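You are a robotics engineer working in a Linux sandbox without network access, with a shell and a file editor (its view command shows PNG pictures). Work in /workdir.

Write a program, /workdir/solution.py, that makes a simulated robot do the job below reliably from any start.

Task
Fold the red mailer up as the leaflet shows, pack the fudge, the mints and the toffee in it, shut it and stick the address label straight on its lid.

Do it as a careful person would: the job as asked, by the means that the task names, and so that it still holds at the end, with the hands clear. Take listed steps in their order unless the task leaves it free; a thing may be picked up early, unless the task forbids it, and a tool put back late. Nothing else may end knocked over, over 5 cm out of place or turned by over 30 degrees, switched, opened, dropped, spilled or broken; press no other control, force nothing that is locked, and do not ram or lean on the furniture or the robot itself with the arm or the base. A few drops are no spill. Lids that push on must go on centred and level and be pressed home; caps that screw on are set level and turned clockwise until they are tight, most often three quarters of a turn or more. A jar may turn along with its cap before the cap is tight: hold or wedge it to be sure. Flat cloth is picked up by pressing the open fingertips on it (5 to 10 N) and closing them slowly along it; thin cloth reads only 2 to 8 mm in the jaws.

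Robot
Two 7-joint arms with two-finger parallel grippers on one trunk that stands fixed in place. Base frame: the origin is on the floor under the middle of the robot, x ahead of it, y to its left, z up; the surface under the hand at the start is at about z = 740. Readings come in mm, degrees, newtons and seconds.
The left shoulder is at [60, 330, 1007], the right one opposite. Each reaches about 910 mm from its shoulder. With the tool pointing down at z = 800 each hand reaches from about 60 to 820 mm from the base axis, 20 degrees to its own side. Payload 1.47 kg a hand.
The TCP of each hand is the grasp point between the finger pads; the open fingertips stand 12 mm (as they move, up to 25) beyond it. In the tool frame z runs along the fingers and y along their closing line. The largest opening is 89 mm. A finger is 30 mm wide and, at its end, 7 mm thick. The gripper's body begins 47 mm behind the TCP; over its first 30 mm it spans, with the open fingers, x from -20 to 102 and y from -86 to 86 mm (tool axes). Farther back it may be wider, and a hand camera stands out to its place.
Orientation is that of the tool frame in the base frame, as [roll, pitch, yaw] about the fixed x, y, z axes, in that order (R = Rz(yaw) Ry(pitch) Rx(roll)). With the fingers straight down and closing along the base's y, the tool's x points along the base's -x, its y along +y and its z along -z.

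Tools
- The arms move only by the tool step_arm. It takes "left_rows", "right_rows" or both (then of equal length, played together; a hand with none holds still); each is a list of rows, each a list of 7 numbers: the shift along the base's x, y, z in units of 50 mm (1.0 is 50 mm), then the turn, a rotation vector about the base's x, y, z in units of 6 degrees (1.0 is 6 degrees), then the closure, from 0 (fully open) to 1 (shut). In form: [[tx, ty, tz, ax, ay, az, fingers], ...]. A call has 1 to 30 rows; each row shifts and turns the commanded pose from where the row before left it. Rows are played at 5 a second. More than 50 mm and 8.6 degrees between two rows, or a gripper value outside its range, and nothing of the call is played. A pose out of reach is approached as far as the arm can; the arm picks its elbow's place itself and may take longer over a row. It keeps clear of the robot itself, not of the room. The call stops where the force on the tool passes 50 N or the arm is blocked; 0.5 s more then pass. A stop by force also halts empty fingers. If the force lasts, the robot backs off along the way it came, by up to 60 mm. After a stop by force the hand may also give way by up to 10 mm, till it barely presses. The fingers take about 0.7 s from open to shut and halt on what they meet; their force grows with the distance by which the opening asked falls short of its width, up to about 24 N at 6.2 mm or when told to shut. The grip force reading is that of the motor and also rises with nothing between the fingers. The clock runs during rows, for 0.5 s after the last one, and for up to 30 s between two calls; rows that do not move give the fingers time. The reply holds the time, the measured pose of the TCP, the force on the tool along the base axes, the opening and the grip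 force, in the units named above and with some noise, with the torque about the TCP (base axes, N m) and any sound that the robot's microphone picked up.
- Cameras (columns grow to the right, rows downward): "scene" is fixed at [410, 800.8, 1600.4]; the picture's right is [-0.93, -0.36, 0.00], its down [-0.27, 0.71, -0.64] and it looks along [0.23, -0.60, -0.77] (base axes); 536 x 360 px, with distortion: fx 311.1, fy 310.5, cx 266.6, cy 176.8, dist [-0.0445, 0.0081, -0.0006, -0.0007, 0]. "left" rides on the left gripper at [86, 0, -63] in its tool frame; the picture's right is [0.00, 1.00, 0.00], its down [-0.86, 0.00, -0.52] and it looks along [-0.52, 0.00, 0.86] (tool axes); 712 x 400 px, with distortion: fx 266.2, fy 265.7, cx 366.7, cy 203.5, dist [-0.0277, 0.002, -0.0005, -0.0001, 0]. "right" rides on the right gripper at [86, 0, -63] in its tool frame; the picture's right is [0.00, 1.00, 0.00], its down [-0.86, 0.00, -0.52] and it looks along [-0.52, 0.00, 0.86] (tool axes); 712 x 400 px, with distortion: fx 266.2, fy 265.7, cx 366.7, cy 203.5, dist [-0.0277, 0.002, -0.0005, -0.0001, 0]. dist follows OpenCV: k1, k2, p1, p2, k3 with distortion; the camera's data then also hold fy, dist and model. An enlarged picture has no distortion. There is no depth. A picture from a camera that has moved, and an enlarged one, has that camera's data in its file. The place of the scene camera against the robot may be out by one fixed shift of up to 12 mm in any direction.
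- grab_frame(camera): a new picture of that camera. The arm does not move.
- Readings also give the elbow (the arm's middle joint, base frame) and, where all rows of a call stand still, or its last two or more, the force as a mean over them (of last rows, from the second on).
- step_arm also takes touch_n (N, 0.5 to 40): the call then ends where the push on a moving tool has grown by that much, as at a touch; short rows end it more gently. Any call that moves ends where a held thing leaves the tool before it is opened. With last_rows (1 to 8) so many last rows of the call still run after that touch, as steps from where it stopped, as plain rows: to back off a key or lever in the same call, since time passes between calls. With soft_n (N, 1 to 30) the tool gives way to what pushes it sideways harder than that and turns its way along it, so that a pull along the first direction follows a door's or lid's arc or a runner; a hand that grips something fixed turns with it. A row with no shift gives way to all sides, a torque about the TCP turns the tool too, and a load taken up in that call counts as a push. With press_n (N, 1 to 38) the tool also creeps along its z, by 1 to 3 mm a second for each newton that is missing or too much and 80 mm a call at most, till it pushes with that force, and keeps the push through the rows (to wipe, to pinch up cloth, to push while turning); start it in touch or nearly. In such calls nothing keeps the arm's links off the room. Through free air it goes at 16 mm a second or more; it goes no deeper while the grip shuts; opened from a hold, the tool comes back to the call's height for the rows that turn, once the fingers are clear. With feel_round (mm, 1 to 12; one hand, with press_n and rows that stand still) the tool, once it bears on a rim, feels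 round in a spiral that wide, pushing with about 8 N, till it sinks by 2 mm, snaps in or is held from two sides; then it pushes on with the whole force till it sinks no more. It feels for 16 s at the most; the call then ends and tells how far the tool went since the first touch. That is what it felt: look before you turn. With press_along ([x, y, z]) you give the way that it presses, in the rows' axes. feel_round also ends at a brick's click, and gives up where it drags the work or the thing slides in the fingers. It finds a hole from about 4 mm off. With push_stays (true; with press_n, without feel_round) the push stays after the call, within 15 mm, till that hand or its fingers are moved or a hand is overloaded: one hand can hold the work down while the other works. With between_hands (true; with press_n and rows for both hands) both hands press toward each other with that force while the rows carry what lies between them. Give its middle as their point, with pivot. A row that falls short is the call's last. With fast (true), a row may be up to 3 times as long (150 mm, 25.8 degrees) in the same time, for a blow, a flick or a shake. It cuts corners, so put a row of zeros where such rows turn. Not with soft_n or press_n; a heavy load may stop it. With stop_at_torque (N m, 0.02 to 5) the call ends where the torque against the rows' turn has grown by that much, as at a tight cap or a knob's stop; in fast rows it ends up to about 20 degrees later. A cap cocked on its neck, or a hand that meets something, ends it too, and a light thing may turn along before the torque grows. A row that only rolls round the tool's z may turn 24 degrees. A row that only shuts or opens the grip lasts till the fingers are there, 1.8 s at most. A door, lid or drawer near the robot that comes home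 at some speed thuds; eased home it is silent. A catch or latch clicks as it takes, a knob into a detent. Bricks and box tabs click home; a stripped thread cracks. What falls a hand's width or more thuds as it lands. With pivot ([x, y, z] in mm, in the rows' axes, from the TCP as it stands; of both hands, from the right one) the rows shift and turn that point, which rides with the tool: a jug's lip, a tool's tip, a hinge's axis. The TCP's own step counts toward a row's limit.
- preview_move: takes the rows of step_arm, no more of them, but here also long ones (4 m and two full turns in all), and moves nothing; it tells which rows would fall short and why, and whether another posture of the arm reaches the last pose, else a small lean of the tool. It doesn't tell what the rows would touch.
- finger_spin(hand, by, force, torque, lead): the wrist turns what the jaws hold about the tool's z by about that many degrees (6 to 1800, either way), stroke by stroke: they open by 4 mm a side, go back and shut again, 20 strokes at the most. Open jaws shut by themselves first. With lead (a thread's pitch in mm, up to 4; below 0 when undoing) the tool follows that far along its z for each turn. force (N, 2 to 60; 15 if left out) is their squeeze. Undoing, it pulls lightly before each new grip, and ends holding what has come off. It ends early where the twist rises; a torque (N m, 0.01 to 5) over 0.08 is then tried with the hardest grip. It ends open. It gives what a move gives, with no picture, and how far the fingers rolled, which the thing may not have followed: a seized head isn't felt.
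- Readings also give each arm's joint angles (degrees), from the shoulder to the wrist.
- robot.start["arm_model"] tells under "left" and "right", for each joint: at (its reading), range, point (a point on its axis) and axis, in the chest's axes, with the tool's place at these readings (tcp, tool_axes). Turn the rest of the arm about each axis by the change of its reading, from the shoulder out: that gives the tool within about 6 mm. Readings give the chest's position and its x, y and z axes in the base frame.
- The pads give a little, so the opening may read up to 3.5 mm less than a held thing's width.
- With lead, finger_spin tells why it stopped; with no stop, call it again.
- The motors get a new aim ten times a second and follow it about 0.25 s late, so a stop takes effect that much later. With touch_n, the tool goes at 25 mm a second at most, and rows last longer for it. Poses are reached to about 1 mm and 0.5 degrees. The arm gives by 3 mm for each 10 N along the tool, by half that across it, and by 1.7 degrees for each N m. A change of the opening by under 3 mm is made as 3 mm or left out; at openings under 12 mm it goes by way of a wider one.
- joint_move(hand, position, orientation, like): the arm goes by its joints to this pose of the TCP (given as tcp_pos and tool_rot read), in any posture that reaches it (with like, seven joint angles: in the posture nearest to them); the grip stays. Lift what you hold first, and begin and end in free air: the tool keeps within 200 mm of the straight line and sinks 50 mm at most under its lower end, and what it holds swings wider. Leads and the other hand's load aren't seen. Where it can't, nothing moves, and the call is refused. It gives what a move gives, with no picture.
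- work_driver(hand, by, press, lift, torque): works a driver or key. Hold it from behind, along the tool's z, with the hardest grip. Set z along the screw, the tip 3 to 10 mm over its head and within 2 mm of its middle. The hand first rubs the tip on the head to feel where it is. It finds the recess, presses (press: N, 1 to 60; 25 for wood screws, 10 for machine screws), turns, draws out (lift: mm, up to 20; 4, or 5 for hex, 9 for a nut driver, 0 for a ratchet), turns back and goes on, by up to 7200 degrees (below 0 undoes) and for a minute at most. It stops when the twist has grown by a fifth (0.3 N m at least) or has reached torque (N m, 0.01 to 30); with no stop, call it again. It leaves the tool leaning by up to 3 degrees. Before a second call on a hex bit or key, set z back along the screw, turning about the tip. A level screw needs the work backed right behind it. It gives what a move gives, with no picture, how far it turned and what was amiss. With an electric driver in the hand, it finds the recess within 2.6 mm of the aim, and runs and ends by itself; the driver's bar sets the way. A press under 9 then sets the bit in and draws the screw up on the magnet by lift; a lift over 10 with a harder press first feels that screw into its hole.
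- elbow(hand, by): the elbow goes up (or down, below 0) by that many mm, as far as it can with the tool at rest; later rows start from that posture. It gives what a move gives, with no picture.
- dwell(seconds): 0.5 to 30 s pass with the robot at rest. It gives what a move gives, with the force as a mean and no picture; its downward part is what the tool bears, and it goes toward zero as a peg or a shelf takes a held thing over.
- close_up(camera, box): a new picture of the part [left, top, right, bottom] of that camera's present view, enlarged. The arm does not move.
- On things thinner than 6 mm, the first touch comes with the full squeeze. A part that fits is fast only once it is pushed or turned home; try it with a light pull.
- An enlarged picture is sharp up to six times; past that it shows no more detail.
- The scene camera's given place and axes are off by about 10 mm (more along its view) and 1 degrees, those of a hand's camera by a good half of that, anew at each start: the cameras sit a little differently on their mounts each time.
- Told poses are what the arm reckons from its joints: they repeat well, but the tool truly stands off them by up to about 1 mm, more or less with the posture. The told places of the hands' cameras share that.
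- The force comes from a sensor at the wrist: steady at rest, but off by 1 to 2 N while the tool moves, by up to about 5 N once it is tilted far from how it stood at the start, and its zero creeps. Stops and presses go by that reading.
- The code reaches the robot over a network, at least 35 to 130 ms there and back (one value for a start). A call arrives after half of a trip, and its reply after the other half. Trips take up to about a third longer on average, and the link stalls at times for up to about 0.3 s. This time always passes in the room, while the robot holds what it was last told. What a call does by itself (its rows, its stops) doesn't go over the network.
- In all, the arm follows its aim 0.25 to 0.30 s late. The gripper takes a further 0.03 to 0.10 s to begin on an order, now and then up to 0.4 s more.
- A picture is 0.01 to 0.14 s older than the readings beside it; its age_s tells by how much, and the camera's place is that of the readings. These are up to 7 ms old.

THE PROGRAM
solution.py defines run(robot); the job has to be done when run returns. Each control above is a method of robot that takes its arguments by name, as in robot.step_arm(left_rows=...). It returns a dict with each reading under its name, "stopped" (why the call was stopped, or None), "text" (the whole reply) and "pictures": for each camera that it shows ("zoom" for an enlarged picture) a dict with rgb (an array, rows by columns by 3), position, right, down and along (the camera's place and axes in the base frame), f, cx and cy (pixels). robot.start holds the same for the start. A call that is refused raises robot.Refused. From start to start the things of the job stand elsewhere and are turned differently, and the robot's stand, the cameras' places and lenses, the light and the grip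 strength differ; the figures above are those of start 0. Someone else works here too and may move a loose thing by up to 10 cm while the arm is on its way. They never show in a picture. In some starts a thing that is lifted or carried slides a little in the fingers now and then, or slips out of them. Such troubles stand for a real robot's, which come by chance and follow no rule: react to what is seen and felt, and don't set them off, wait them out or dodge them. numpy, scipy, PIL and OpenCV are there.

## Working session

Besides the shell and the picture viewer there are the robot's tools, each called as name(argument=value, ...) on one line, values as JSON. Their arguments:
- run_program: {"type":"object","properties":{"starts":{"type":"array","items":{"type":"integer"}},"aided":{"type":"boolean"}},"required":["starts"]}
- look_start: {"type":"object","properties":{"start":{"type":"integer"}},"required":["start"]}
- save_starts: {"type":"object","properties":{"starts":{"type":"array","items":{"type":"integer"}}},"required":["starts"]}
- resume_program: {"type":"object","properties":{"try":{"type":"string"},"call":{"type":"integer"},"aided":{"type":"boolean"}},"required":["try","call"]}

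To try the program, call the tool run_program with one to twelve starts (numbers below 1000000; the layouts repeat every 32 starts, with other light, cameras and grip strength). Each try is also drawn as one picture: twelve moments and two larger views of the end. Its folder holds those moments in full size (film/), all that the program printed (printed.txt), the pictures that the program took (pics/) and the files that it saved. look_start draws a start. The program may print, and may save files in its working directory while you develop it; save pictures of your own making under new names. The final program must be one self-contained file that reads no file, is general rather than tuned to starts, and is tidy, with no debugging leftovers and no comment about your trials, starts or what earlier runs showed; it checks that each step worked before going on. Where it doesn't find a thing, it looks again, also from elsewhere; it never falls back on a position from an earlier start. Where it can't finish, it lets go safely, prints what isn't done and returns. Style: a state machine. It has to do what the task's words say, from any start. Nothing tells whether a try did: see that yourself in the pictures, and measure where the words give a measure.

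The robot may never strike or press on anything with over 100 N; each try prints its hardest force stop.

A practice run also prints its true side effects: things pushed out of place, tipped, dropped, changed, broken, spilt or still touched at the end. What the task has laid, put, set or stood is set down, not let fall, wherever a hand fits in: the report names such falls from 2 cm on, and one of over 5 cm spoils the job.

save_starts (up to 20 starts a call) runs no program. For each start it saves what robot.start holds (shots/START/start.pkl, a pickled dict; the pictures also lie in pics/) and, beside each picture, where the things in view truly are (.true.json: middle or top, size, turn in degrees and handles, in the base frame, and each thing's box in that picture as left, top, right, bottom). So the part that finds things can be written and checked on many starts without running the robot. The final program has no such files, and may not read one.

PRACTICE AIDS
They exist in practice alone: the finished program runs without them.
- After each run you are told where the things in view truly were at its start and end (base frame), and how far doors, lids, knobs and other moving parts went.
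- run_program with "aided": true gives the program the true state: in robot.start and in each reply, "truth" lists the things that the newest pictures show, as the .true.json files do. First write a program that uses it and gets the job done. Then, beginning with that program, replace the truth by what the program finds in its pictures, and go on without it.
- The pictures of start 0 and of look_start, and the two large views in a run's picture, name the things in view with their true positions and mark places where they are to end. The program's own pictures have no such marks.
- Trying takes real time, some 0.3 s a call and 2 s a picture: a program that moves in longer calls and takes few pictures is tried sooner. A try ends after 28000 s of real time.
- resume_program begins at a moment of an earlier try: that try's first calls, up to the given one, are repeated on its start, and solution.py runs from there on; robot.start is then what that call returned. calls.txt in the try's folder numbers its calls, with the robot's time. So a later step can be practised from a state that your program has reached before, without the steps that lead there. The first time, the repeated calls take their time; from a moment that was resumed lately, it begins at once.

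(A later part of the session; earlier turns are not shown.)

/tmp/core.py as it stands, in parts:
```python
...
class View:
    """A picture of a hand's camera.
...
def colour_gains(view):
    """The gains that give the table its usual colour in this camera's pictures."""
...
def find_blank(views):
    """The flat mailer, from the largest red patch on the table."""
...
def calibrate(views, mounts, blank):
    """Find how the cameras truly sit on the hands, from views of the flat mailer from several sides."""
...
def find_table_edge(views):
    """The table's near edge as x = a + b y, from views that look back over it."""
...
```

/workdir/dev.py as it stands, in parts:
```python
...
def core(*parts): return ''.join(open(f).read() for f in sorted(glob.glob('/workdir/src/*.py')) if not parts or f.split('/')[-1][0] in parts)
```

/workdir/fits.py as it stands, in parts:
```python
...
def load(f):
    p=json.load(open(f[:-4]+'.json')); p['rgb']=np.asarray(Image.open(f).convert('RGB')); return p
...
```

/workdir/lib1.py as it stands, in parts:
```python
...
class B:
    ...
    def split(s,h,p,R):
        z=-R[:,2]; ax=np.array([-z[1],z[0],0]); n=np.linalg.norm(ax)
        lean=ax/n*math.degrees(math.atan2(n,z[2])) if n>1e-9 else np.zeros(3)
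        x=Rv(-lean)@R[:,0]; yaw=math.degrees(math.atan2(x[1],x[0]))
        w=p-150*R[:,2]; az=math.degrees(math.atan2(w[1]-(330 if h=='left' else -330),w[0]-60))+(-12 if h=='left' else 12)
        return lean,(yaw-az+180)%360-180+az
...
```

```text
truly, at the start (base frame, mm): red mailer middle [540.0, 12.0, 741.0], turned -73.0 degrees; fudge middle [686.0, 240.0, 749.0], turned 158.0 degrees; red mailer inside top [544.0, 13.0, 743.0], turned -73.0 degrees; mints middle [635.0, 387.0, 749.0], turned -16.0 degrees; toffee middle [614.0, -410.0, 749.0], turned -42.0 degrees; address label middle [797.0, -299.0, 810.0], turned -116.0 degrees; red mailer right front ear middle [495.0, -134.0, 741.0], turned to -0.0 degrees (shut 90.0, open 0.0); red mailer front wall middle [456.0, -14.0, 741.0], turned to 0.0 degrees (shut 90.0, open 0.0); red mailer right outer wall middle [580.0, -114.0, 741.0], turned to -0.0 degrees (shut 90.0, open 0.0); red mailer right wall top middle [589.0, -145.0, 741.0], turned to 0.0 degrees (shut 90.0, open 0.0); red mailer right inner wall middle [599.0, -176.0, 741.0], turned to 0.0 degrees (shut 90.0, open 0.0); red mailer left front ear middle [419.0, 106.0, 741.0], turned to -0.0 degrees (shut 90.0, open 0.0); red mailer left wall top middle [490.0, 169.0, 741.0], turned to 0.0 degrees (shut 90.0, open 0.0); red mailer left inner wall middle [481.0, 199.0, 741.0], turned to 0.0 degrees (shut 90.0, open 0.0); red mailer left outer wall middle [500.0, 138.0, 741.0], turned to -0.0 degrees (shut 90.0, open 0.0); red mailer left back ear middle [584.0, 158.0, 741.0], turned to 0.0 degrees (shut 90.0, open 0.0)
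truly, at the end (base frame, mm): address label middle [511.0, -25.0, 799.0], turned -87.0 degrees; red mailer left wall top middle [504.0, 98.0, 800.0], turned to 90.0 degrees (shut 90.0, open 0.0); red mailer right wall top middle [515.0, -102.0, 799.0], turned to 91.2 degrees (shut 90.0, open 0.0); red mailer left outer wall middle [504.0, 101.0, 771.0], turned to 89.5 degrees (shut 90.0, open 0.0); red mailer right outer wall middle [515.0, -106.0, 771.0], turned to 89.5 degrees (shut 90.0, open 0.0); red mailer left lid wing middle [505.0, 90.0, 776.0], turned to 90.0 degrees (shut 90.0, open 0.0); red mailer right lid wing middle [515.0, -94.0, 776.0], turned to 89.8 degrees (shut 90.0, open 0.0); red mailer left inner wall middle [504.0, 94.0, 771.0], turned to 89.3 degrees (shut 90.0, open 0.0); red mailer right inner wall middle [515.0, -98.0, 771.0], turned to 88.1 degrees (shut 90.0, open 0.0); red mailer lid middle [510.0, -2.0, 797.0], turned to 91.5 degrees (shut 90.0, open 0.0); red mailer front wall middle [450.0, -6.0, 770.0], turned to 89.4 degrees (shut 90.0, open 0.0); red mailer tuck flap middle [453.0, -5.0, 769.0], turned to 88.0 degrees (shut 90.0, open 0.0); red mailer back wall middle [568.0, 1.0, 771.0], turned to 90.8 degrees (shut 90.0, open 0.0)
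truly, parts that move: red mailer right front ear turns from 90 (shut) to 0 (open) degrees: -0 at the start, -73.4 to 172 on the way, 89.5 at the end; red mailer front wall turns from 90 (shut) to 0 (open) degrees: 0 at the start, -4.7 to 160 on the way, 89.4 at the end; red mailer right outer wall turns from 90 (shut) to 0 (open) degrees: -0 at the start, -0 to 90.4 on the way, 89.5 at the end; red mailer right wall top turns from 90 (shut) to 0 (open) degrees: 0 at the start, 0 to 96.6 on the way, 91.2 at the end; red mailer right inner wall turns from 90 (shut) to 0 (open) degrees: 0 at the start, 0 to 98.7 on the way, 88.1 at the end; red mailer left front ear turns from 90 (shut) to 0 (open) degrees: -0 at the start, -73.4 to 172 on the way, 89.5 at the end; red mailer left wall top turns from 90 (shut) to 0 (open) degrees: 0 at the start, -0.5 to 96.4 on the way, 90 at the end; red mailer left inner wall turns from 90 (shut) to 0 (open) degrees: 0 at the start, 0 to 99.7 on the way, 89.3 at the end
The mailer is packed, shut and labelled.

start 269: the program ran to its end; ended at 869 s after 392 calls; force stops 0; side effects: none; picture: runs/089_start269/film.png
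truly, at the start (base frame, mm): red mailer middle [452.0, -81.0, 741.0], turned -65.0 degrees; fudge middle [346.0, 251.0, 749.0], turned -127.0 degrees; red mailer inside top [456.0, -80.0, 743.0], turned -65.0 degrees; mints middle [472.0, 269.0, 749.0], turned 32.0 degrees; toffee middle [407.0, -344.0, 749.0], turned 140.0 degrees; address label middle [551.0, -350.0, 810.0], turned -54.0 degrees; red mailer left back ear middle [477.0, 70.0, 741.0], turned to 0.0 degrees (shut 90.0, open 0.0); red mailer left wall top middle [382.0, 68.0, 741.0], turned to 0.0 degrees (shut 90.0, open 0.0); red mailer left inner wall middle [369.0, 97.0, 741.0], turned to 0.0 degrees (shut 90.0, open 0.0); red mailer left outer wall middle [396.0, 39.0, 741.0], turned to -0.0 degrees (shut 90.0, open 0.0); red mailer left lid wing middle [563.0, 96.0, 741.0], turned to 0.0 degrees (shut 90.0, open 0.0); red mailer left front ear middle [320.0, -4.0, 741.0], turned to -0.0 degrees (shut 90.0, open 0.0); red mailer back wall middle [532.0, -44.0, 741.0], turned to -0.0 degrees (shut 90.0, open 0.0); red mailer lid middle [610.0, -8.0, 741.0], turned to -0.0 degrees (shut 90.0, open 0.0); red mailer right front ear middle [427.0, -232.0, 741.0], turned to -0.0 degrees (shut 90.0, open 0.0); red mailer right outer wall middle [508.0, -201.0, 741.0], turned to -0.0 degrees (shut 90.0, open 0.0)
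truly, at the end (base frame, mm): address label middle [407.0, -15.0, 799.0], turned -96.0 degrees; red mailer left wall top middle [417.0, 110.0, 800.0], turned to 86.2 degrees (shut 90.0, open 0.0); red mailer right wall top middle [399.0, -90.0, 800.0], turned to 90.3 degrees (shut 90.0, open 0.0); red mailer left outer wall middle [417.0, 113.0, 771.0], turned to 89.5 degrees (shut 90.0, open 0.0); red mailer left lid wing middle [416.0, 102.0, 776.0], turned to 90.0 degrees (shut 90.0, open 0.0); red mailer left inner wall middle [416.0, 106.0, 771.0], turned to 93.1 degrees (shut 90.0, open 0.0); label stand middle [558.0, -345.0, 775.0], turned -54.0 degrees; red mailer right outer wall middle [399.0, -93.0, 771.0], turned to 89.5 degrees (shut 90.0, open 0.0); red mailer right lid wing middle [400.0, -81.0, 776.0], turned to 90.0 degrees (shut 90.0, open 0.0); red mailer right inner wall middle [400.0, -86.0, 771.0], turned to 89.0 degrees (shut 90.0, open 0.0); red mailer lid middle [409.0, 10.0, 797.0], turned to 91.5 degrees (shut 90.0, open 0.0); red mailer front wall middle [349.0, 15.0, 770.0], turned to 89.4 degrees (shut 90.0, open 0.0); red mailer tuck flap middle [352.0, 15.0, 769.0], turned to 88.0 degrees (shut 90.0, open 0.0); red mailer back wall middle [466.0, 5.0, 771.0], turned to 90.8 degrees (shut 90.0, open 0.0)
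truly, parts that move: red mailer left back ear turns from 90 (shut) to 0 (open) degrees: 0 at the start, -45.3 to 166.6 on the way, 89.5 at the end; red mailer left wall top turns from 90 (shut) to 0 (open) degrees: 0 at the start, -0.6 to 87 on the way, 86.2 at the end; red mailer left inner wall turns from 90 (shut) to 0 (open) degrees: 0 at the start, 0 to 112.8 on the way, 93.1 at the end; red mailer left outer wall turns from 90 (shut) to 0 (open) degrees: -0 at the start, -0.1 to 90.4 on the way, 89.5 at the end; red mailer left lid wing turns from 90 (shut) to 0 (open) degrees: 0 at the start, 0 to 172 on the way, 90 at the end; red mailer left front ear turns from 90 (shut) to 0 (open) degrees: -0 at the start, -76.6 to 172 on the way, 89.5 at the end; red mailer back wall turns from 90 (shut) to 0 (open) degrees: -0 at the start, -0.4 to 154.7 on the way, 90.8 at the end; red mailer lid turns from 90 (shut) to 0 (open) degrees: -0 at the start, -0.8 to 91.5 on the way, 91.5 at the end
The mailer is packed, shut and labelled.

start 271: the program ran to its end; ended at 953 s after 430 calls; force stops 0; side effects: none; picture: runs/089_start271/film.png
truly, at the start (base frame, mm): red mailer middle [526.0, 27.0, 741.0], turned 39.0 degrees; fudge middle [585.0, 421.0, 749.0], turned 143.0 degrees; red mailer inside top [524.0, 30.0, 743.0], turned 39.0 degrees; mints middle [421.0, 439.0, 749.0], turned 155.0 degrees; toffee middle [486.0, -304.0, 749.0], turned -34.0 degrees; address label middle [674.0, -188.0, 810.0], turned -84.0 degrees; red mailer right lid wing middle [502.0, 235.0, 741.0], turned to 0.0 degrees (shut 90.0, open 0.0); red mailer left front ear middle [484.0, -120.0, 741.0], turned to -0.0 degrees (shut 90.0, open 0.0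); red mailer left inner wall middle [374.0, -98.0, 741.0], turned to 0.0 degrees (shut 90.0, open 0.0); red mailer left wall top middle [399.0, -77.0, 741.0], turned to 0.0 degrees (shut 90.0, open 0.0); red mailer left outer wall middle [424.0, -57.0, 741.0], turned to -0.0 degrees (shut 90.0, open 0.0); red mailer tuck flap middle [363.0, 226.0, 741.0], turned to -0.0 degrees (shut 90.0, open 0.0); red mailer right back ear middle [569.0, 174.0, 741.0], turned to 0.0 degrees (shut 90.0, open 0.0); red mailer lid middle [415.0, 162.0, 741.0], turned to -0.0 degrees (shut 90.0, open 0.0); red mailer left back ear middle [374.0, 14.0, 741.0], turned to 0.0 degrees (shut 90.0, open 0.0); red mailer front wall middle [582.0, -41.0, 741.0], turned to 0.0 degrees (shut 90.0, open 0.0)
truly, at the end (base frame, mm): address label middle [409.0, -26.0, 799.0], turned -90.0 degrees; red mailer right wall top middle [409.0, -103.0, 800.0], turned to 89.7 degrees (shut 90.0, open 0.0); red mailer left wall top middle [407.0, 97.0, 800.0], turned to 86.5 degrees (shut 90.0, open 0.0); red mailer right outer wall middle [409.0, -107.0, 771.0], turned to 89.5 degrees (shut 90.0, open 0.0); red mailer right lid wing middle [409.0, -95.0, 776.0], turned to 89.9 degrees (shut 90.0, open 0.0); red mailer left outer wall middle [407.0, 100.0, 771.0], turned to 89.5 degrees (shut 90.0, open 0.0); red mailer right inner wall middle [409.0, -99.0, 771.0], turned to 89.6 degrees (shut 90.0, open 0.0); red mailer left lid wing middle [408.0, 89.0, 776.0], turned to 90.0 degrees (shut 90.0, open 0.0); red mailer left inner wall middle [407.0, 93.0, 771.0], turned to 92.8 degrees (shut 90.0, open 0.0); red mailer lid middle [409.0, -3.0, 797.0], turned to 91.5 degrees (shut 90.0, open 0.0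); red mailer front wall middle [349.0, -3.0, 770.0], turned to 89.4 degrees (shut 90.0, open 0.0); red mailer back wall middle [467.0, -3.0, 771.0], turned to 90.8 degrees (shut 90.0, open 0.0); label stand middle [683.0, -187.0, 775.0], turned -84.0 degrees
truly, parts that move: red mailer right lid wing turns from 90 (shut) to 0 (open) degrees: 0 at the start, 0 to 172 on the way, 89.9 at the end; red mailer left front ear turns from 90 (shut) to 0 (open) degrees: -0 at the start, -76.2 to 172 on the way, 89.5 at the end; red mailer left inner wall turns from 90 (shut) to 0 (open) degrees: 0 at the start, 0 to 111.1 on the way, 92.8 at the end; red mailer left wall top turns from 90 (shut) to 0 (open) degrees: 0 at the start, 0 to 88 on the way, 86.5 at the end; red mailer left outer wall turns from 90 (shut) to 0 (open) degrees: -0 at the start, -0 to 90.5 on the way, 89.5 at the end; red mailer tuck flap turns from 90 (shut) to 0 (open) degrees: -0 at the start, -1.4 to 99.7 on the way, 88 at the end; red mailer right back ear turns from 90 (shut) to 0 (open) degrees: 0 at the start, -36.7 to 169.7 on the way, 89.5 at the end; red mailer lid turns from 90 (shut) to 0 (open) degrees: -0 at the start, -0.4 to 91.5 on the way, 91.5 at the end
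The mailer is packed, shut and labelled.

start 272: the program ran to its end; ended at 952 s after 435 calls; force stops 0; side effects: none; picture: runs/089_start272/film.png
truly, at the start (base frame, mm): red mailer middle [419.0, -149.0, 741.0], turned -72.0 degrees; fudge middle [394.0, 201.0, 749.0], turned -99.0 degrees; red mailer inside top [423.0, -147.0, 743.0], turned -72.0 degrees; mints middle [502.0, 236.0, 749.0], turned 74.0 degrees; toffee middle [326.0, -427.0, 749.0], turned 114.0 degrees; address label middle [422.0, -437.0, 810.0], turned -85.0 degrees; red mailer left back ear middle [463.0, -2.0, 741.0], turned to 0.0 degrees (shut 90.0, open 0.0); red mailer left lid wing middle [552.0, 13.0, 741.0], turned to 0.0 degrees (shut 90.0, open 0.0); red mailer left outer wall middle [379.0, -22.0, 741.0], turned to -0.0 degrees (shut 90.0, open 0.0); red mailer left wall top middle [369.0, 8.0, 741.0], turned to 0.0 degrees (shut 90.0, open 0.0); red mailer left inner wall middle [359.0, 39.0, 741.0], turned to 0.0 degrees (shut 90.0, open 0.0); red mailer back wall middle [503.0, -122.0, 741.0], turned to -0.0 degrees (shut 90.0, open 0.0); label stand middle [431.0, -437.0, 775.0], turned -85.0 degrees; red mailer lid middle [585.0, -96.0, 741.0], turned to -0.0 degrees (shut 90.0, open 0.0); red mailer left front ear middle [298.0, -55.0, 741.0], turned to -0.0 degrees (shut 90.0, open 0.0); red mailer right front ear middle [375.0, -295.0, 741.0], turned to -0.0 degrees (shut 90.0, open 0.0)
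truly, at the end (base frame, mm): address label middle [430.0, 3.0, 799.0], turned -92.0 degrees; red mailer left wall top middle [438.0, 121.0, 800.0], turned to 87.2 degrees (shut 90.0, open 0.0); red mailer right wall top middle [433.0, -79.0, 799.0], turned to 90.8 degrees (shut 90.0, open 0.0); red mailer left outer wall middle [438.0, 124.0, 771.0], turned to 89.5 degrees (shut 90.0, open 0.0); red mailer left lid wing middle [438.0, 113.0, 776.0], turned to 89.9 degrees (shut 90.0, open 0.0); red mailer left inner wall middle [438.0, 117.0, 771.0], turned to 92.1 degrees (shut 90.0, open 0.0); label stand middle [431.0, -437.0, 775.0], turned -85.0 degrees; red mailer right outer wall middle [433.0, -83.0, 771.0], turned to 89.5 degrees (shut 90.0, open 0.0); red mailer right lid wing middle [434.0, -71.0, 776.0], turned to 89.9 degrees (shut 90.0, open 0.0); red mailer right inner wall middle [433.0, -76.0, 771.0], turned to 88.5 degrees (shut 90.0, open 0.0); red mailer lid middle [436.0, 21.0, 797.0], turned to 91.5 degrees (shut 90.0, open 0.0); red mailer front wall middle [376.0, 22.0, 770.0], turned to 89.4 degrees (shut 90.0, open 0.0); red mailer back wall middle [494.0, 19.0, 771.0], turned to 90.8 degrees (shut 90.0, open 0.0); mailer leaflet middle [735.0, 239.0, 873.0], turned -81.0 degrees
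truly, parts that move: red mailer left back ear turns from 90 (shut) to 0 (open) degrees: 0 at the start, -40.7 to 168.1 on the way, 89.5 at the end; red mailer left lid wing turns from 90 (shut) to 0 (open) degrees: 0 at the start, 0 to 172 on the way, 89.9 at the end; red mailer left outer wall turns from 90 (shut) to 0 (open) degrees: -0 at the start, -0.1 to 90.5 on the way, 89.5 at the end; red mailer left wall top turns from 90 (shut) to 0 (open) degrees: 0 at the start, -0.6 to 88 on the way, 87.2 at the end; red mailer left inner wall turns from 90 (shut) to 0 (open) degrees: 0 at the start, 0 to 107.5 on the way, 92.1 at the end; red mailer back wall turns from 90 (shut) to 0 (open) degrees: -0 at the start, -1.3 to 153.4 on the way, 90.8 at the end; red mailer lid turns from 90 (shut) to 0 (open) degrees: -0 at the start, -0.4 to 91.5 on the way, 91.5 at the end; red mailer left front ear turns from 90 (shut) to 0 (open) degrees: -0 at the start, -77.3 to 172 on the way, 89.5 at the end
pack: the fudge slipped out
pack: the fudge slipped out
The mailer is packed, shut and labelled.

start 274: the program ran to its end; ended at 246 s after 129 calls; force stops 0; side effects: none; picture: runs/089_start274/film.png
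truly, at the start (base frame, mm): red mailer middle [520.0, 41.0, 741.0], turned -116.0 degrees; fudge middle [670.0, 250.0, 749.0], turned -27.0 degrees; red mailer inside top [523.0, 40.0, 743.0], turned -116.0 degrees; mints middle [476.0, 449.0, 749.0], turned 121.0 degrees; toffee middle [629.0, -434.0, 749.0], turned -47.0 degrees; address label middle [695.0, -229.0, 810.0], turned -74.0 degrees; label stand middle [704.0, -227.0, 775.0], turned -74.0 degrees; red mailer right lid wing middle [629.0, -137.0, 741.0], turned to 0.0 degrees (shut 90.0, open 0.0); red mailer right back ear middle [543.0, -110.0, 741.0], turned to 0.0 degrees (shut 90.0, open 0.0); red mailer right inner wall middle [435.0, -136.0, 741.0], turned to 0.0 degrees (shut 90.0, open 0.0); red mailer right wall top middle [449.0, -107.0, 741.0], turned to 0.0 degrees (shut 90.0, open 0.0); red mailer right outer wall middle [463.0, -78.0, 741.0], turned to -0.0 degrees (shut 90.0, open 0.0); red mailer left front ear middle [496.0, 192.0, 741.0], turned to -0.0 degrees (shut 90.0, open 0.0); red mailer lid middle [677.0, -34.0, 741.0], turned to -0.0 degrees (shut 90.0, open 0.0); red mailer tuck flap middle [752.0, -70.0, 741.0], turned to -0.0 degrees (shut 90.0, open 0.0); red mailer back wall middle [599.0, 3.0, 741.0], turned to -0.0 degrees (shut 90.0, open 0.0)
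truly, at the end (base frame, mm): red mailer middle [520.0, 41.0, 741.0], turned -116.0 degrees; fudge middle [670.0, 250.0, 749.0], turned -27.0 degrees; red mailer inside top [523.0, 40.0, 743.0], turned -116.0 degrees; mints middle [476.0, 449.0, 749.0], turned 121.0 degrees; toffee middle [629.0, -434.0, 749.0], turned -47.0 degrees; address label middle [695.0, -229.0, 810.0], turned -74.0 degrees; red mailer left front ear middle [496.0, 192.0, 741.0], turned to -0.0 degrees (shut 90.0, open 0.0); red mailer right inner wall middle [435.0, -136.0, 741.0], turned to 0.0 degrees (shut 90.0, open 0.0); red mailer right wall top middle [449.0, -107.0, 741.0], turned to 0.0 degrees (shut 90.0, open 0.0); red mailer front wall middle [441.0, 79.0, 741.0], turned to 0.0 degrees (shut 90.0, open 0.0); red mailer right outer wall middle [463.0, -78.0, 741.0], turned to -0.0 degrees (shut 90.0, open 0.0); red mailer left wall top middle [591.0, 190.0, 741.0], turned to 0.0 degrees (shut 90.0, open 0.0); red mailer left outer wall middle [577.0, 161.0, 741.0], turned to -0.0 degrees (shut 90.0, open 0.0); red mailer left inner wall middle [605.0, 219.0, 741.0], turned to 0.0 degrees (shut 90.0, open 0.0); red mailer right back ear middle [543.0, -110.0, 741.0], turned to 0.0 degrees (shut 90.0, open 0.0); red mailer right front ear middle [387.0, -35.0, 741.0], turned to -0.0 degrees (shut 90.0, open 0.0)
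truly, parts that move: red mailer right lid wing turns from 90 (shut) to 0 (open) degrees: 0 at the start, 0 to 0 on the way, 0 at the end; red mailer right back ear turns from 90 (shut) to 0 (open) degrees: 0 at the start, 0 to 0 on the way, 0 at the end; red mailer right inner wall turns from 90 (shut) to 0 (open) degrees: 0 at the start, 0 to 0 on the way, 0 at the end; red mailer right wall top turns from 90 (shut) to 0 (open) degrees: 0 at the start, 0 to 0 on the way, 0 at the end; red mailer right outer wall turns from 90 (shut) to 0 (open) degrees: -0 at the start, -0 to -0 on the way, -0 at the end; red mailer left front ear turns from 90 (shut) to 0 (open) degrees: -0 at the start, -0 to -0 on the way, -0 at the end; red mailer lid turns from 90 (shut) to 0 (open) degrees: -0 at the start, -0 to -0 on the way, -0 at the end; red mailer tuck flap turns from 90 (shut) to 0 (open) degrees: -0 at the start, -0 to -0 on the way, -0 at the end
survey: the mailer or the table's edge can't be made out
survey: the mailer or the table's edge can't be made out
survey: the mailer or the table's edge can't be made out
survey: the mailer or the table's edge can't be made out
survey: the mailer or the table's edge can't be made out
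survey: the mailer or the table's edge can't be made out
survey: the mailer or the table's edge can't be made out
survey: the mailer or the table's edge can't be made out
survey: the mailer or the table's edge can't be made out
survey: the mailer or the table's edge can't be made out
survey: the mailer or the table's edge can't be made out
survey: the mailer or the table's edge can't be made out
Not done: find the things, raise the back wall, raise the front wall, fold the ears, fold the side walls, pack the sweets, fold the wings, shut the lid, stick on the label

start 275: the program ran to its end; ended at 883 s after 383 calls; force stops 0; side effects: none; picture: runs/089_start275/film.png
truly, at the start (base frame, mm): red mailer middle [528.0, -42.0, 741.0], turned -59.0 degrees; fudge middle [504.0, 286.0, 749.0], turned -42.0 degrees; red mailer inside top [531.0, -40.0, 743.0], turned -59.0 degrees; mints middle [627.0, 278.0, 749.0], turned -154.0 degrees; toffee middle [470.0, -464.0, 749.0], turned 143.0 degrees; address label middle [630.0, -412.0, 810.0], turned -76.0 degrees; red mailer right front ear middle [518.0, -195.0, 741.0], turned to -0.0 degrees (shut 90.0, open 0.0); red mailer left inner wall middle [426.0, 126.0, 741.0], turned to 0.0 degrees (shut 90.0, open 0.0); red mailer left wall top middle [443.0, 99.0, 741.0], turned to 0.0 degrees (shut 90.0, open 0.0); red mailer left outer wall middle [459.0, 71.0, 741.0], turned to -0.0 degrees (shut 90.0, open 0.0); red mailer front wall middle [452.0, -87.0, 741.0], turned to 0.0 degrees (shut 90.0, open 0.0); red mailer left back ear middle [537.0, 111.0, 741.0], turned to 0.0 degrees (shut 90.0, open 0.0); red mailer left front ear middle [388.0, 21.0, 741.0], turned to -0.0 degrees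 (shut 90.0, open 0.0); red mailer right outer wall middle [596.0, -156.0, 741.0], turned to -0.0 degrees (shut 90.0, open 0.0); red mailer right wall top middle [613.0, -183.0, 741.0], turned to 0.0 degrees (shut 90.0, open 0.0); red mailer left lid wing middle [620.0, 145.0, 741.0], turned to 0.0 degrees (shut 90.0, open 0.0)
truly, at the end (base frame, mm): address label middle [465.0, -24.0, 799.0], turned -90.0 degrees; red mailer right wall top middle [461.0, -101.0, 800.0], turned to 89.8 degrees (shut 90.0, open 0.0); red mailer left wall top middle [463.0, 99.0, 800.0], turned to 88.8 degrees (shut 90.0, open 0.0); red mailer right outer wall middle [461.0, -104.0, 771.0], turned to 89.5 degrees (shut 90.0, open 0.0); red mailer left outer wall middle [463.0, 103.0, 771.0], turned to 89.5 degrees (shut 90.0, open 0.0); red mailer right lid wing middle [462.0, -93.0, 776.0], turned to 90.4 degrees (shut 90.0, open 0.0); red mailer left lid wing middle [464.0, 91.0, 776.0], turned to 90.4 degrees (shut 90.0, open 0.0); red mailer right inner wall middle [461.0, -97.0, 771.0], turned to 89.5 degrees (shut 90.0, open 0.0); red mailer left inner wall middle [463.0, 95.0, 771.0], turned to 90.5 degrees (shut 90.0, open 0.0); red mailer lid middle [463.0, -1.0, 797.0], turned to 91.5 degrees (shut 90.0, open 0.0); label stand middle [639.0, -410.0, 775.0], turned -76.0 degrees; red mailer front wall middle [403.0, 0.0, 770.0], turned to 89.4 degrees (shut 90.0, open 0.0); red mailer tuck flap middle [406.0, 0.0, 769.0], turned to 88.0 degrees (shut 90.0, open 0.0); red mailer back wall middle [521.0, -1.0, 771.0], turned to 90.8 degrees (shut 90.0, open 0.0)
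truly, parts that move: red mailer right front ear turns from 90 (shut) to 0 (open) degrees: -0 at the start, -75.1 to 172 on the way, 89.5 at the end; red mailer left inner wall turns from 90 (shut) to 0 (open) degrees: 0 at the start, 0 to 110.2 on the way, 90.5 at the end; red mailer left wall top turns from 90 (shut) to 0 (open) degrees: 0 at the start, -0.5 to 96.9 on the way, 88.8 at the end; red mailer left outer wall turns from 90 (shut) to 0 (open) degrees: -0 at the start, -0.1 to 90.4 on the way, 89.5 at the end; red mailer front wall turns from 90 (shut) to 0 (open) degrees: 0 at the start, -4.7 to 160.3 on the way, 89.4 at the end; red mailer left back ear turns from 90 (shut) to 0 (open) degrees: 0 at the start, -54.1 to 168.6 on the way, 89.5 at the end; red mailer left front ear turns from 90 (shut) to 0 (open) degrees: -0 at the start, -75.1 to 172 on the way, 89.5 at the end; red mailer right outer wall turns from 90 (shut) to 0 (open) degrees: -0 at the start, -0 to 90.4 on the way, 89.5 at the end
The mailer is packed, shut and labelled.
```

```bash
cd /workdir && ls runs/089_start274/pics | head -30; cat m.py; cat src/d_sight.py | sed -n 1,253p
```

```text
000_left.json
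000_left.png
000_right.json
000_right.png
000_scene.json
000_scene.png
002_left.json
002_left.png
003_right.json
003_right.png
006_left.json
006_left.png
007_right.json
007_right.png
009_left.json
009_left.png
010_right.json
010_right.png
019_left.json
019_left.png
020_right.json
020_right.png
023_left.json
023_left.png
024_right.json
024_right.png
026_left.json
026_left.png
027_right.json
027_right.png
import sys,glob
from PIL import Image,ImageDraw
# m.py RUNprefix cols scale names...
run=glob.glob(f'runs/{sys.argv[1]}*')[0]; cols=int(sys.argv[2]); sc=float(sys.argv[3])
fs=[sorted(glob.glob(f'{run}/pics/{n}*.png') or glob.glob(f'{run}/{n}*'))[0] for n in sys.argv[4:]]
ims=[Image.open(f).convert('RGB') for f in fs]
w=int(max(i.width for i in ims)*sc);h=int(max(i.height for i in ims)*sc)
W=Image.new('RGB',(w*cols,h*((len(ims)+cols-1)//cols)))
for k,(f,i) in enumerate(zip(fs,ims)):
    i=i.resize((int(i.width*sc),int(i.height*sc)),Image.LANCZOS); ImageDraw.Draw(i).text((3,3),f.split('/')[-1],fill=(255,255,0)); W.paste(i,((k%cols)*w,(k//cols)*h))
W.save('pics/m.png'); print(len(fs),W.size)
# ------------------------------------------------------------------ sight

# Ranges of hue, saturation and value. Sweets may lie in deep shade, in full sun or under a glare.
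COLOURS = {
    "red": [((-15, 13), (0.38, 1), (0.15, 1))],
    "fudge": [((14, 33), (0.3, 1), (0.15, 0.97)), ((12, 33), (0.6, 1), (0.05, 0.2)),
              ((11, 28), (0.19, 0.38), (0.4, 0.9))],
    "toffee": [((35, 63), (0.25, 1), (0.8, 1)), ((35, 60), (0.45, 1), (0.12, 1))],
    "mints": [((152, 200), (0.22, 1), (0.2, 1)), ((145, 200), (0.45, 1), (0.07, 0.3))],
    "table": [((66, 140), (0.11, 0.55), (0.1, 1))],
    "white": [((-90, 270), (0, 0.17), (0.45, 1))],
    "dark": [((-90, 270), (0, 0.4), (0, 0.33))],
    "sunlit": [((57, 140), (0.05, 0.55), (0.9, 1))],
}
REDNESS, WHITENESS = (1, -1, 0), (0, 0, 1)
TABLE_COLOUR = np.array([0.85, 1, 0.75])


class View:
    """A picture of a hand's camera.

    `mount` corrects the camera's told place (mm) and axes (degrees), and `gains` its colour cast.
    """

    def __init__(self, picture, mount, gains=(1, 1, 1)):
        self.picture, self.mount = picture, mount
        self.rgb = np.dstack([np.interp(np.asarray(picture["rgb"])[..., k], [0, 215, 255],
                                        [0, 215 * gain, 255 * max(1, gain)]).clip(0, 255)
                              for k, gain in enumerate(gains)]).astype(np.float32)
        self.hsv = cv2.cvtColor(cv2.GaussianBlur(self.rgb, (3, 3), 0.6) / 255, cv2.COLOR_RGB2HSV)
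        self.hsv[..., 0] = (self.hsv[..., 0] + 90) % 360 - 90
        self.told = np.array([picture[axis] for axis in ("right", "down", "along")], float).T

    def position(self):
        return np.asarray(self.picture["position"], float) + self.told @ self.mount[:3]

    def project(self, points):
        picture = self.picture
        rays = (points - self.position()) @ (self.told @ turn(*self.mount[3:]))
        x, y = np.clip(np.moveaxis(rays[..., :2] / np.maximum(rays[..., 2:], 1), -1, 0), -2.2, 2.2)
        k1, k2, p1, p2, k3 = picture.get("dist", np.zeros(5))
        r2 = x * x + y * y
        scale = 1 + r2 * (k1 + r2 * (k2 + r2 * k3))
        return np.stack([picture["cx"] + picture["f"] * (x * scale + 2 * p1 * x * y + p2 * (r2 + 2 * x * x)),
                         picture["cy"] + picture.get("fy", picture["f"])
                         * (y * scale + p1 * (r2 + 2 * y * y) + 2 * p2 * x * y)], -1)

    def mask(self, colour):
        ranges = np.array(COLOURS[colour], float).transpose(0, 2, 1)
        return np.max([cv2.inRange(self.hsv, low, high * 1.001) for low, high in ranges], 0).astype(np.float32) / 255

    def rims(self, faces):
        """The rim of each face in the picture, on the side of the card that the camera sees."""
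        position = self.position()
        rims = [face.rim + face.skin * np.sign(face.skin @ (position - face.rim[0])) for face in faces]
        return np.split(self.project(np.vstack(rims)), np.cumsum([len(rim) for rim in rims])[:-1])

    def silhouette(self, rims):
        image = np.zeros(self.rgb.shape[:2], np.uint8)
        for rim in rims:
            cv2.fillPoly(image, [np.int32(rim * 16)], 1, shift=4)
        return image

    def edges(self, faces, colour, tint, reach):
        """Points of the shape's silhouette, their outward normals and the picture's edge next to each."""
        rims = self.rims(faces)
        inside, pixels = self.silhouette(rims).astype(np.float32), np.vstack(rims)
        tangents = np.vstack([np.roll(rim, -1, 0) - np.roll(rim, 1, 0) for rim in rims])
        normals = tangents[:, ::-1] * [1, -1] / np.maximum(np.linalg.norm(tangents, axis=1), 1e-6)[:, None]
        sides = sample(inside, pixels[:, None] + normals[:, None] * np.array([-3, -1.5, 1.5, 3])[:, None], np.nan)
        outward = sides @ [1, 1, -1, -1]
        chosen = np.flatnonzero(np.abs(outward) > 1.6)
        if not len(chosen):
            return chosen, normals[:0], pixels[:0], np.zeros(0, bool)
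        pixels, normals = pixels[chosen], normals[chosen] * np.sign(outward[chosen])[:, None]
        steps = np.arange(-reach - 2, reach + 2.1, 0.5)
        lines = pixels[:, None] + normals[:, None] * steps[:, None]
        level = sample(self.rgb @ np.float32(tint), lines, np.nan)
        within = sample(self.mask(colour), lines)
        drop = np.nan_to_num(level[:, 2:-6] + level[:, 3:-5] - level[:, 5:-3] - level[:, 6:-2])
        steps = steps[4:-4]
        best = (drop * (within[:, :-8] - within[:, 8:] > 0.5) / (1 + (steps / reach) ** 2)).argmax(1)
        near = np.maximum(drop, 0) ** 2 * (np.abs(steps - steps[best, None]) < 1.1)
        found = (drop[np.arange(len(best)), best] > 25) & (best > 0) & (best < len(steps) - 1)
        return chosen, normals, pixels + normals * (near @ steps / (near.sum(1) + 1e-9))[:, None], found


def sample(image, pixels, beyond=0.0):
    return cv2.remap(image, pixels.astype(np.float32), None, cv2.INTER_LINEAR, borderValue=beyond)


def fit_edges(views, faces_of, state, spreads, colour="red", tint=REDNESS, reaches=(10, 6, 4, 3, 3)):
    """Adjust the named values of a state, each known to about its spread, till the shape's silhouette lies on
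    the edges in the views. Also tells how much of the silhouette was met, and how well each value is known."""
    names, spread = list(spreads), np.array(list(spreads.values()), float)
    start = np.array([state[name] for name in names], float)
    values = start.copy()

    def misses(trial):
        faces = faces_of({**state, **dict(zip(names, trial))})
        return np.concatenate([((np.vstack(view.rims(faces))[chosen] - edge) * normals).sum(1)[found]
                               for view, (chosen, normals, edge, found) in zip(views, edges)])

    for reach in reaches:
        edges = [view.edges(faces_of({**state, **dict(zip(names, values))}), colour, tint, reach) for view in views]
        miss = misses(values)
        slopes = np.array([misses(values + 0.05 * unit) - miss for unit in np.eye(len(names))]).T / 0.05
        change = np.zeros(len(names))
        for _ in range(5):
            weighted = slopes.T / (1 + ((miss + slopes @ change) / (0.25 * reach)) ** 2)
            normal = weighted @ slopes + np.diag(4 / spread ** 2)
            change = -np.linalg.solve(normal, weighted @ miss + 4 * (values - start) / spread ** 2)
        values += change
    met = np.sum(np.abs(misses(values)) < 1.5) / max(30, sum(len(edge[0]) for edge in edges))
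    doubt = dict(zip(names, 2 * np.sqrt(np.diag(np.linalg.inv(normal)))))
    return {**state, **dict(zip(names, values))}, met, doubt


class Match:
    """Tells how well a shape covers what has its colour in some views while it leaves the table free."""

    def __init__(self, views, faces_of, colour, against=("table",), otherwise=0.15):
        self.views, self.faces_of = views, faces_of
        self.weights = [(1 + otherwise) * view.mask(colour) - otherwise
                        - (1 - otherwise) * sum(view.mask(other) for other in against) for view in views]

    def __call__(self, state):
        faces = self.faces_of(state)
        return sum(cv2.sumElems(cv2.multiply(weight, view.silhouette(view.rims(faces)), dtype=cv2.CV_32F))[0]
                   for view, weight in zip(self.views, self.weights))

    def share(self, state):
        """The score for each pixel of the shape that is in view, 1 at best."""
        faces = self.faces_of(state)
        return self(state) / max(150, sum(int(view.silhouette(view.rims(faces)).sum()) for view in self.views))

    def climb(self, state, steps, halvings=3, gain=0):
        """Step the named values up and down, ever more finely, as long as the score grows by the gain."""
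        best = self(state)
        for scale in 0.5 ** np.arange(halvings + 1):
            for _ in range(12):
                before = best
                for name, step in steps.items():
                    for trial in ({**state, name: state[name] + sign * step * scale} for sign in (1, -1)):
                        score = self(trial)
                        if score > best + gain * scale:
                            state, best = trial, score
                            break
                if best == before:
                    break
        return state


CELL = 4.0
GRID = np.stack(np.meshgrid(np.arange(180, 1080, CELL), np.arange(-720, 720, CELL), indexing="ij"), -1)


def from_above(views, colours, height=0.0):
    """For each view, a map of where it shows these colours at this height; NaN where it doesn't see."""
    points = np.dstack([GRID, np.full(GRID.shape[:2], TABLE + height)])
    return np.array([sample(sum(view.mask(colour) for colour in colours), view.project(points), np.nan)
                     for view in views])


def colour_gains(view):
    """The gains that give the table its usual colour in this camera's pictures."""
    points = np.dstack([GRID, np.full(GRID.shape[:2], TABLE)])[(GRID[:, 0, 0] > 420) & (GRID[:, 0, 0] < 850)]
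    colours = sample(view.rgb, view.project(points)).reshape(-1, 3)
    colours = colours[(colours.min(1) > 25) & (colours.max(1) < 235) & (colours[:, 0] < 1.2 * colours[:, 1])]
    if len(colours) < 500:
        return np.ones(3)
    return np.clip(TABLE_COLOUR / np.median(colours / colours[:, 1:2], 0), 0.7, 1.5)


def agreed(maps):
    """The share of the views of each cell that show the colour there."""
    return np.nansum(maps, 0) / np.maximum(1, np.isfinite(maps).sum(0))


def blobs(mask):
    """The points of each patch of a map, the largest first."""
    count, labels = cv2.connectedComponents(cv2.morphologyEx(np.uint8(mask), cv2.MORPH_OPEN, np.ones((2, 2))))
    return sorted((GRID[labels == k] for k in range(1, count)), key=len, reverse=True)


def find_blank(views):
    """The flat mailer, from the largest red patch on the table."""
    patches = blobs(agreed(from_above(views, ["red"], CARD)) > 0.45)
    if not patches or len(patches[0]) * CELL ** 2 < 50000:
        return None
    match, flat = Match(views, mailer_faces, "red"), dict.fromkeys(CREASES, 0.0)

    def turned(yaw):
        x, y, _ = Frame(*patches[0].mean(0), yaw).world([0, -62, 0])
        return {**flat, "x": x, "y": y, "yaw": yaw}

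    return match.climb(max(map(turned, range(-180, 180, 10)), key=match), {"x": 12, "y": 12, "yaw": 4}, 2)


def fit_mailer(views, state, choices):
    """The mailer near where it was, and how much of its outline the views bear out.

    Each of the choices lists the settings that some creases may have by now.
    """
    match = Match(views, mailer_faces, "red", otherwise=0.7)
    for step in (16, 4):
        for settings in choices:
            likely = sorted(({**state, **setting} for setting in settings), key=match)[-3:]
            state = max((match.climb(trial, dict.fromkeys(settings[0], 8), 1, 60) for trial in likely), key=match)
        state = match.climb(state, {"x": step, "y": step, "yaw": step / 2.5}, 2)
    changed = [crease for settings in choices for crease in settings[0]]
    spreads = {"x": 8, "y": 8, "yaw": 4, **{crease: 6 if crease in changed else 3 for crease in CREASES}}
    return fit_edges(views, mailer_faces, state, spreads)[:2]


def calibrate(views, mounts, blank):
    """Find how the cameras truly sit on the hands, from views of the flat mailer from several sides."""
    names = [(hand, k) for hand in HANDS for k in range(6)]

    def faces_of(state):
        for hand, k in names:
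            mounts[hand][k] = state[hand, k]
        return mailer_faces(state)

    state = {**blank, **{(hand, k): mounts[hand][k] for hand, k in names}}
    spreads = {"x": 20, "y": 20, "yaw": 5, **{(hand, k): 8 if k < 3 else 1 for hand, k in names}}
    state, met, _ = fit_edges(views, faces_of, state, spreads, reaches=(16, 12, 8, 5, 3, 3, 2))
    faces_of(state)
    return {name: state[name] for name in blank}, met


def find_table_edge(views):
    """The table's near edge as x = a + b y, from views that look back over it."""
    top = agreed(from_above(views, ["table", "sunlit", "red"])).clip(0, 1)
    columns = np.abs(GRID[0, :, 1]) < 330
    rise = np.maximum(0, top[3:] + top[2:-1] - top[1:-2] - top[:-3])[:100, columns]
    xs, ys = GRID[1:101, 0, 0] + CELL / 2, GRID[0, columns, 1]
    lines = np.stack(np.meshgrid(np.arange(xs[0], xs[-1]), np.arange(-0.15, 0.15, 0.004)), -1).reshape(-1, 2)
    rows = (lines[:, :1] + lines[:, 1:] * ys - xs[0]) / CELL
    cells = np.dstack([np.broadcast_to(np.arange(len(ys)), rows.shape), rows])
    scores = sample(rise.astype(np.float32), cells).mean(1)
    return lines[scores.argmax()] if scores.max() > 0.4 else None


def on_table(edge):
    depth = GRID[..., 0] - edge[0] - edge[1] * GRID[..., 1]
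    return (depth > 5) & (depth < 640) & (np.abs(GRID[..., 1]) < 600)


def near(state, reach):
    return np.hypot(GRID[..., 0] - state["x"], GRID[..., 1] - state["y"]) < reach
```

```bash
cd /workdir && python3 - <<'EOF'
import glob
from PIL import Image
fs=sorted(glob.glob('runs/089_start274/pics/*.png'))
fs=[f for f in fs if 'scene' not in f and not f.split('/')[-1].startswith('000')][:6]
print(fs)
W=Image.new('RGB',(712*2,400*3))
for i,f in enumerate(fs): W.paste(Image.open(f),((i%2)*712,(i//2)*400))
W.save('pics/m.png')
EOF
```

```text
['runs/089_start274/pics/002_left.png', 'runs/089_start274/pics/003_right.png', 'runs/089_start274/pics/006_left.png', 'runs/089_start274/pics/007_right.png', 'runs/089_start274/pics/009_left.png', 'runs/089_start274/pics/010_right.png']
```

View /workdir/pics/m.png

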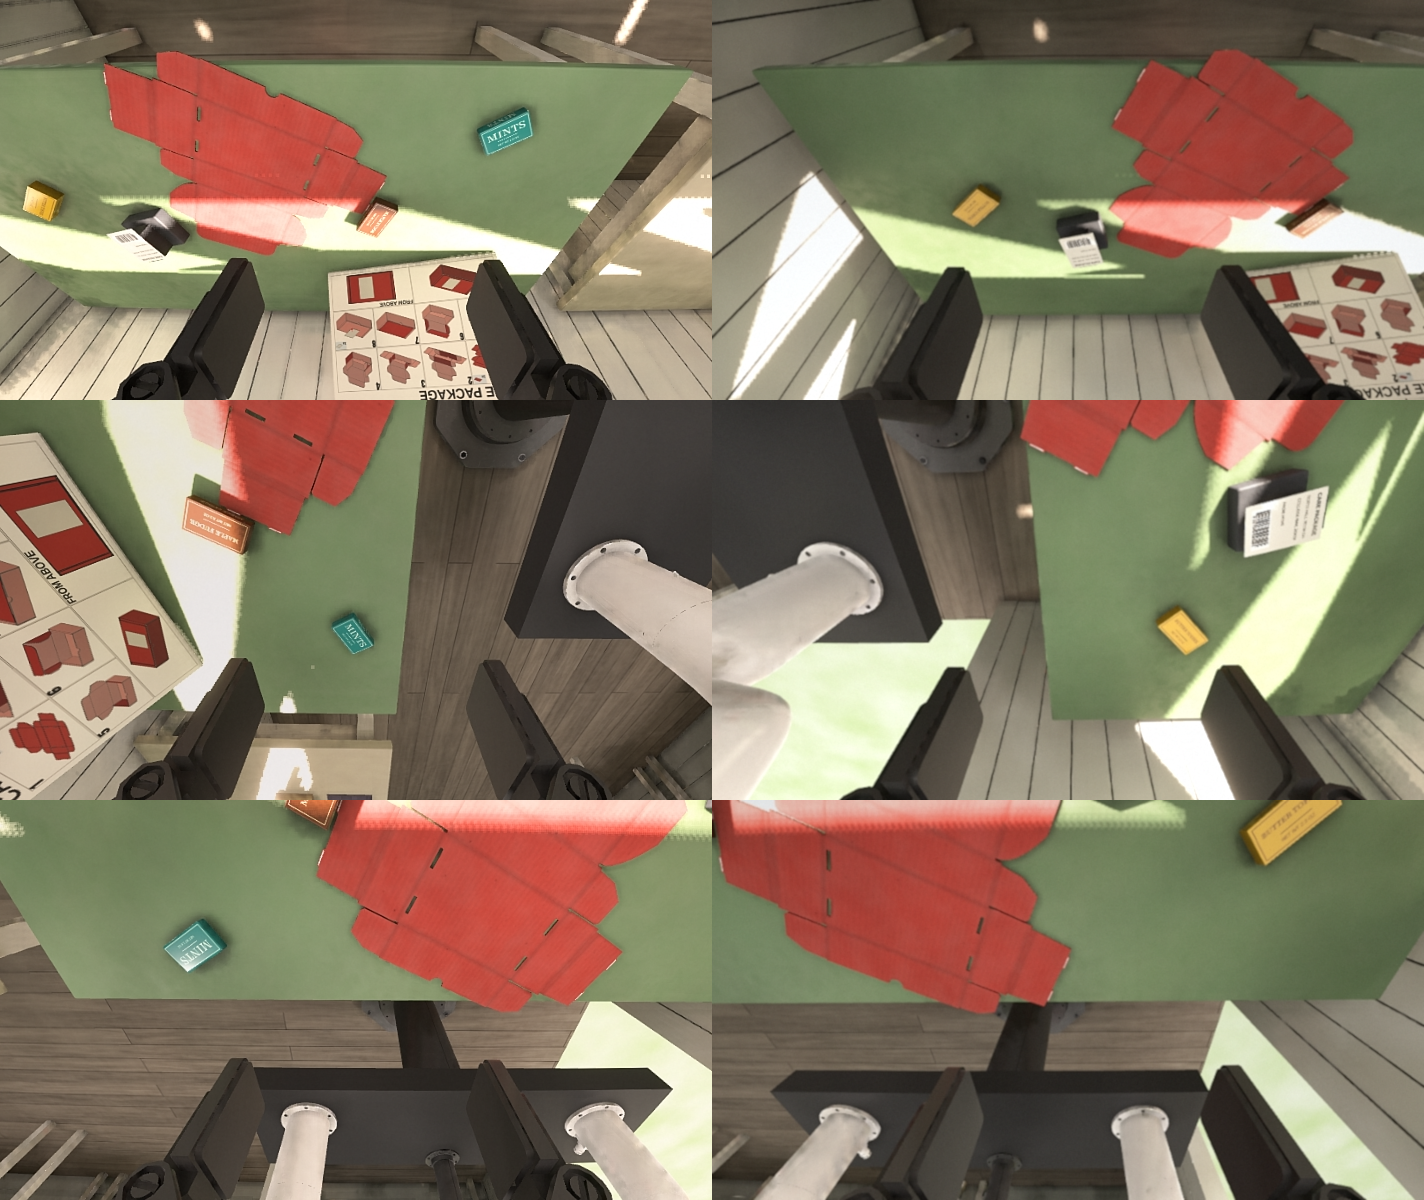

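```bash
cd /workdir && cat dev.py | head -60; ls *.py | tr '\n' ' '; cat > sv.py <<'EOF'
"""sv.py RUNglob : the survey, offline, on the pictures of runs"""
import sys,glob,json,os,numpy as np,dev
from PIL import Image
exec(dev.core())
def pic(f):
    d=json.load(open(f[:-4]+'.json')); d['rgb']=np.array(Image.open(f).convert('RGB')); return d
def survey_views(d):
    fs=[f for f in sorted(glob.glob(d+'/pics/*.png')) if 'scene' not in f and not os.path.basename(f).startswith('000')][:6]
    mounts={h:np.zeros(6) for h in HANDS}; gains={}; views=[]
    for f in fs:
        h='left' if 'left' in os.path.basename(f) else 'right'; p=pic(f)
        if h not in gains: gains[h]=colour_gains(View(p,mounts[h]))
        views.append(View(p,mounts[h],gains[h]))
    return views,mounts,gains
if __name__=='__main__':
  for d in sorted(glob.glob(f'runs/{sys.argv[1]}*')):
    views,mounts,gains=survey_views(d)
    blank=find_blank(views); box,met=calibrate(views,mounts,blank); edge=find_table_edge(views[4:])
    print(d[5:],{h:g.round(2).tolist() for h,g in gains.items()},[round(blank[k]) for k in('x','y','yaw')],[round(box[k]) for k in('x','y','yaw')],round(met,2),edge)
EOF
python3 sv.py 089_start274
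```

```text
"""development helpers: assemble sources"""
import glob,sys
def core(*parts): return ''.join(open(f).read() for f in sorted(glob.glob('/workdir/src/*.py')) if not parts or f.split('/')[-1][0] in parts)
body.py build.py crop.py data.py dev.py dry.py ed.py ends.py fault.py final_068.py final_073.py final_083.py final_089.py fitctl.py fits.py g.py gaps.py geo.py kin.py lat.py lib0.py lib1.py m.py margins.py margins2.py mont.py paths.py probe.py reach.py solution.py summ.py swtest.py t.py tail_dev.py tedge.py tplan.py unused.py vis.py wbtest.py x_fault.py x_lat.py 089_start274 {'left': [0.94, 1.0, 1.06], 'right': [0.96, 1.0, 1.05]} [547, -37, -5] [546, -36, -4] 0.13 [ 3.8e+02 -6.0e-03]
```

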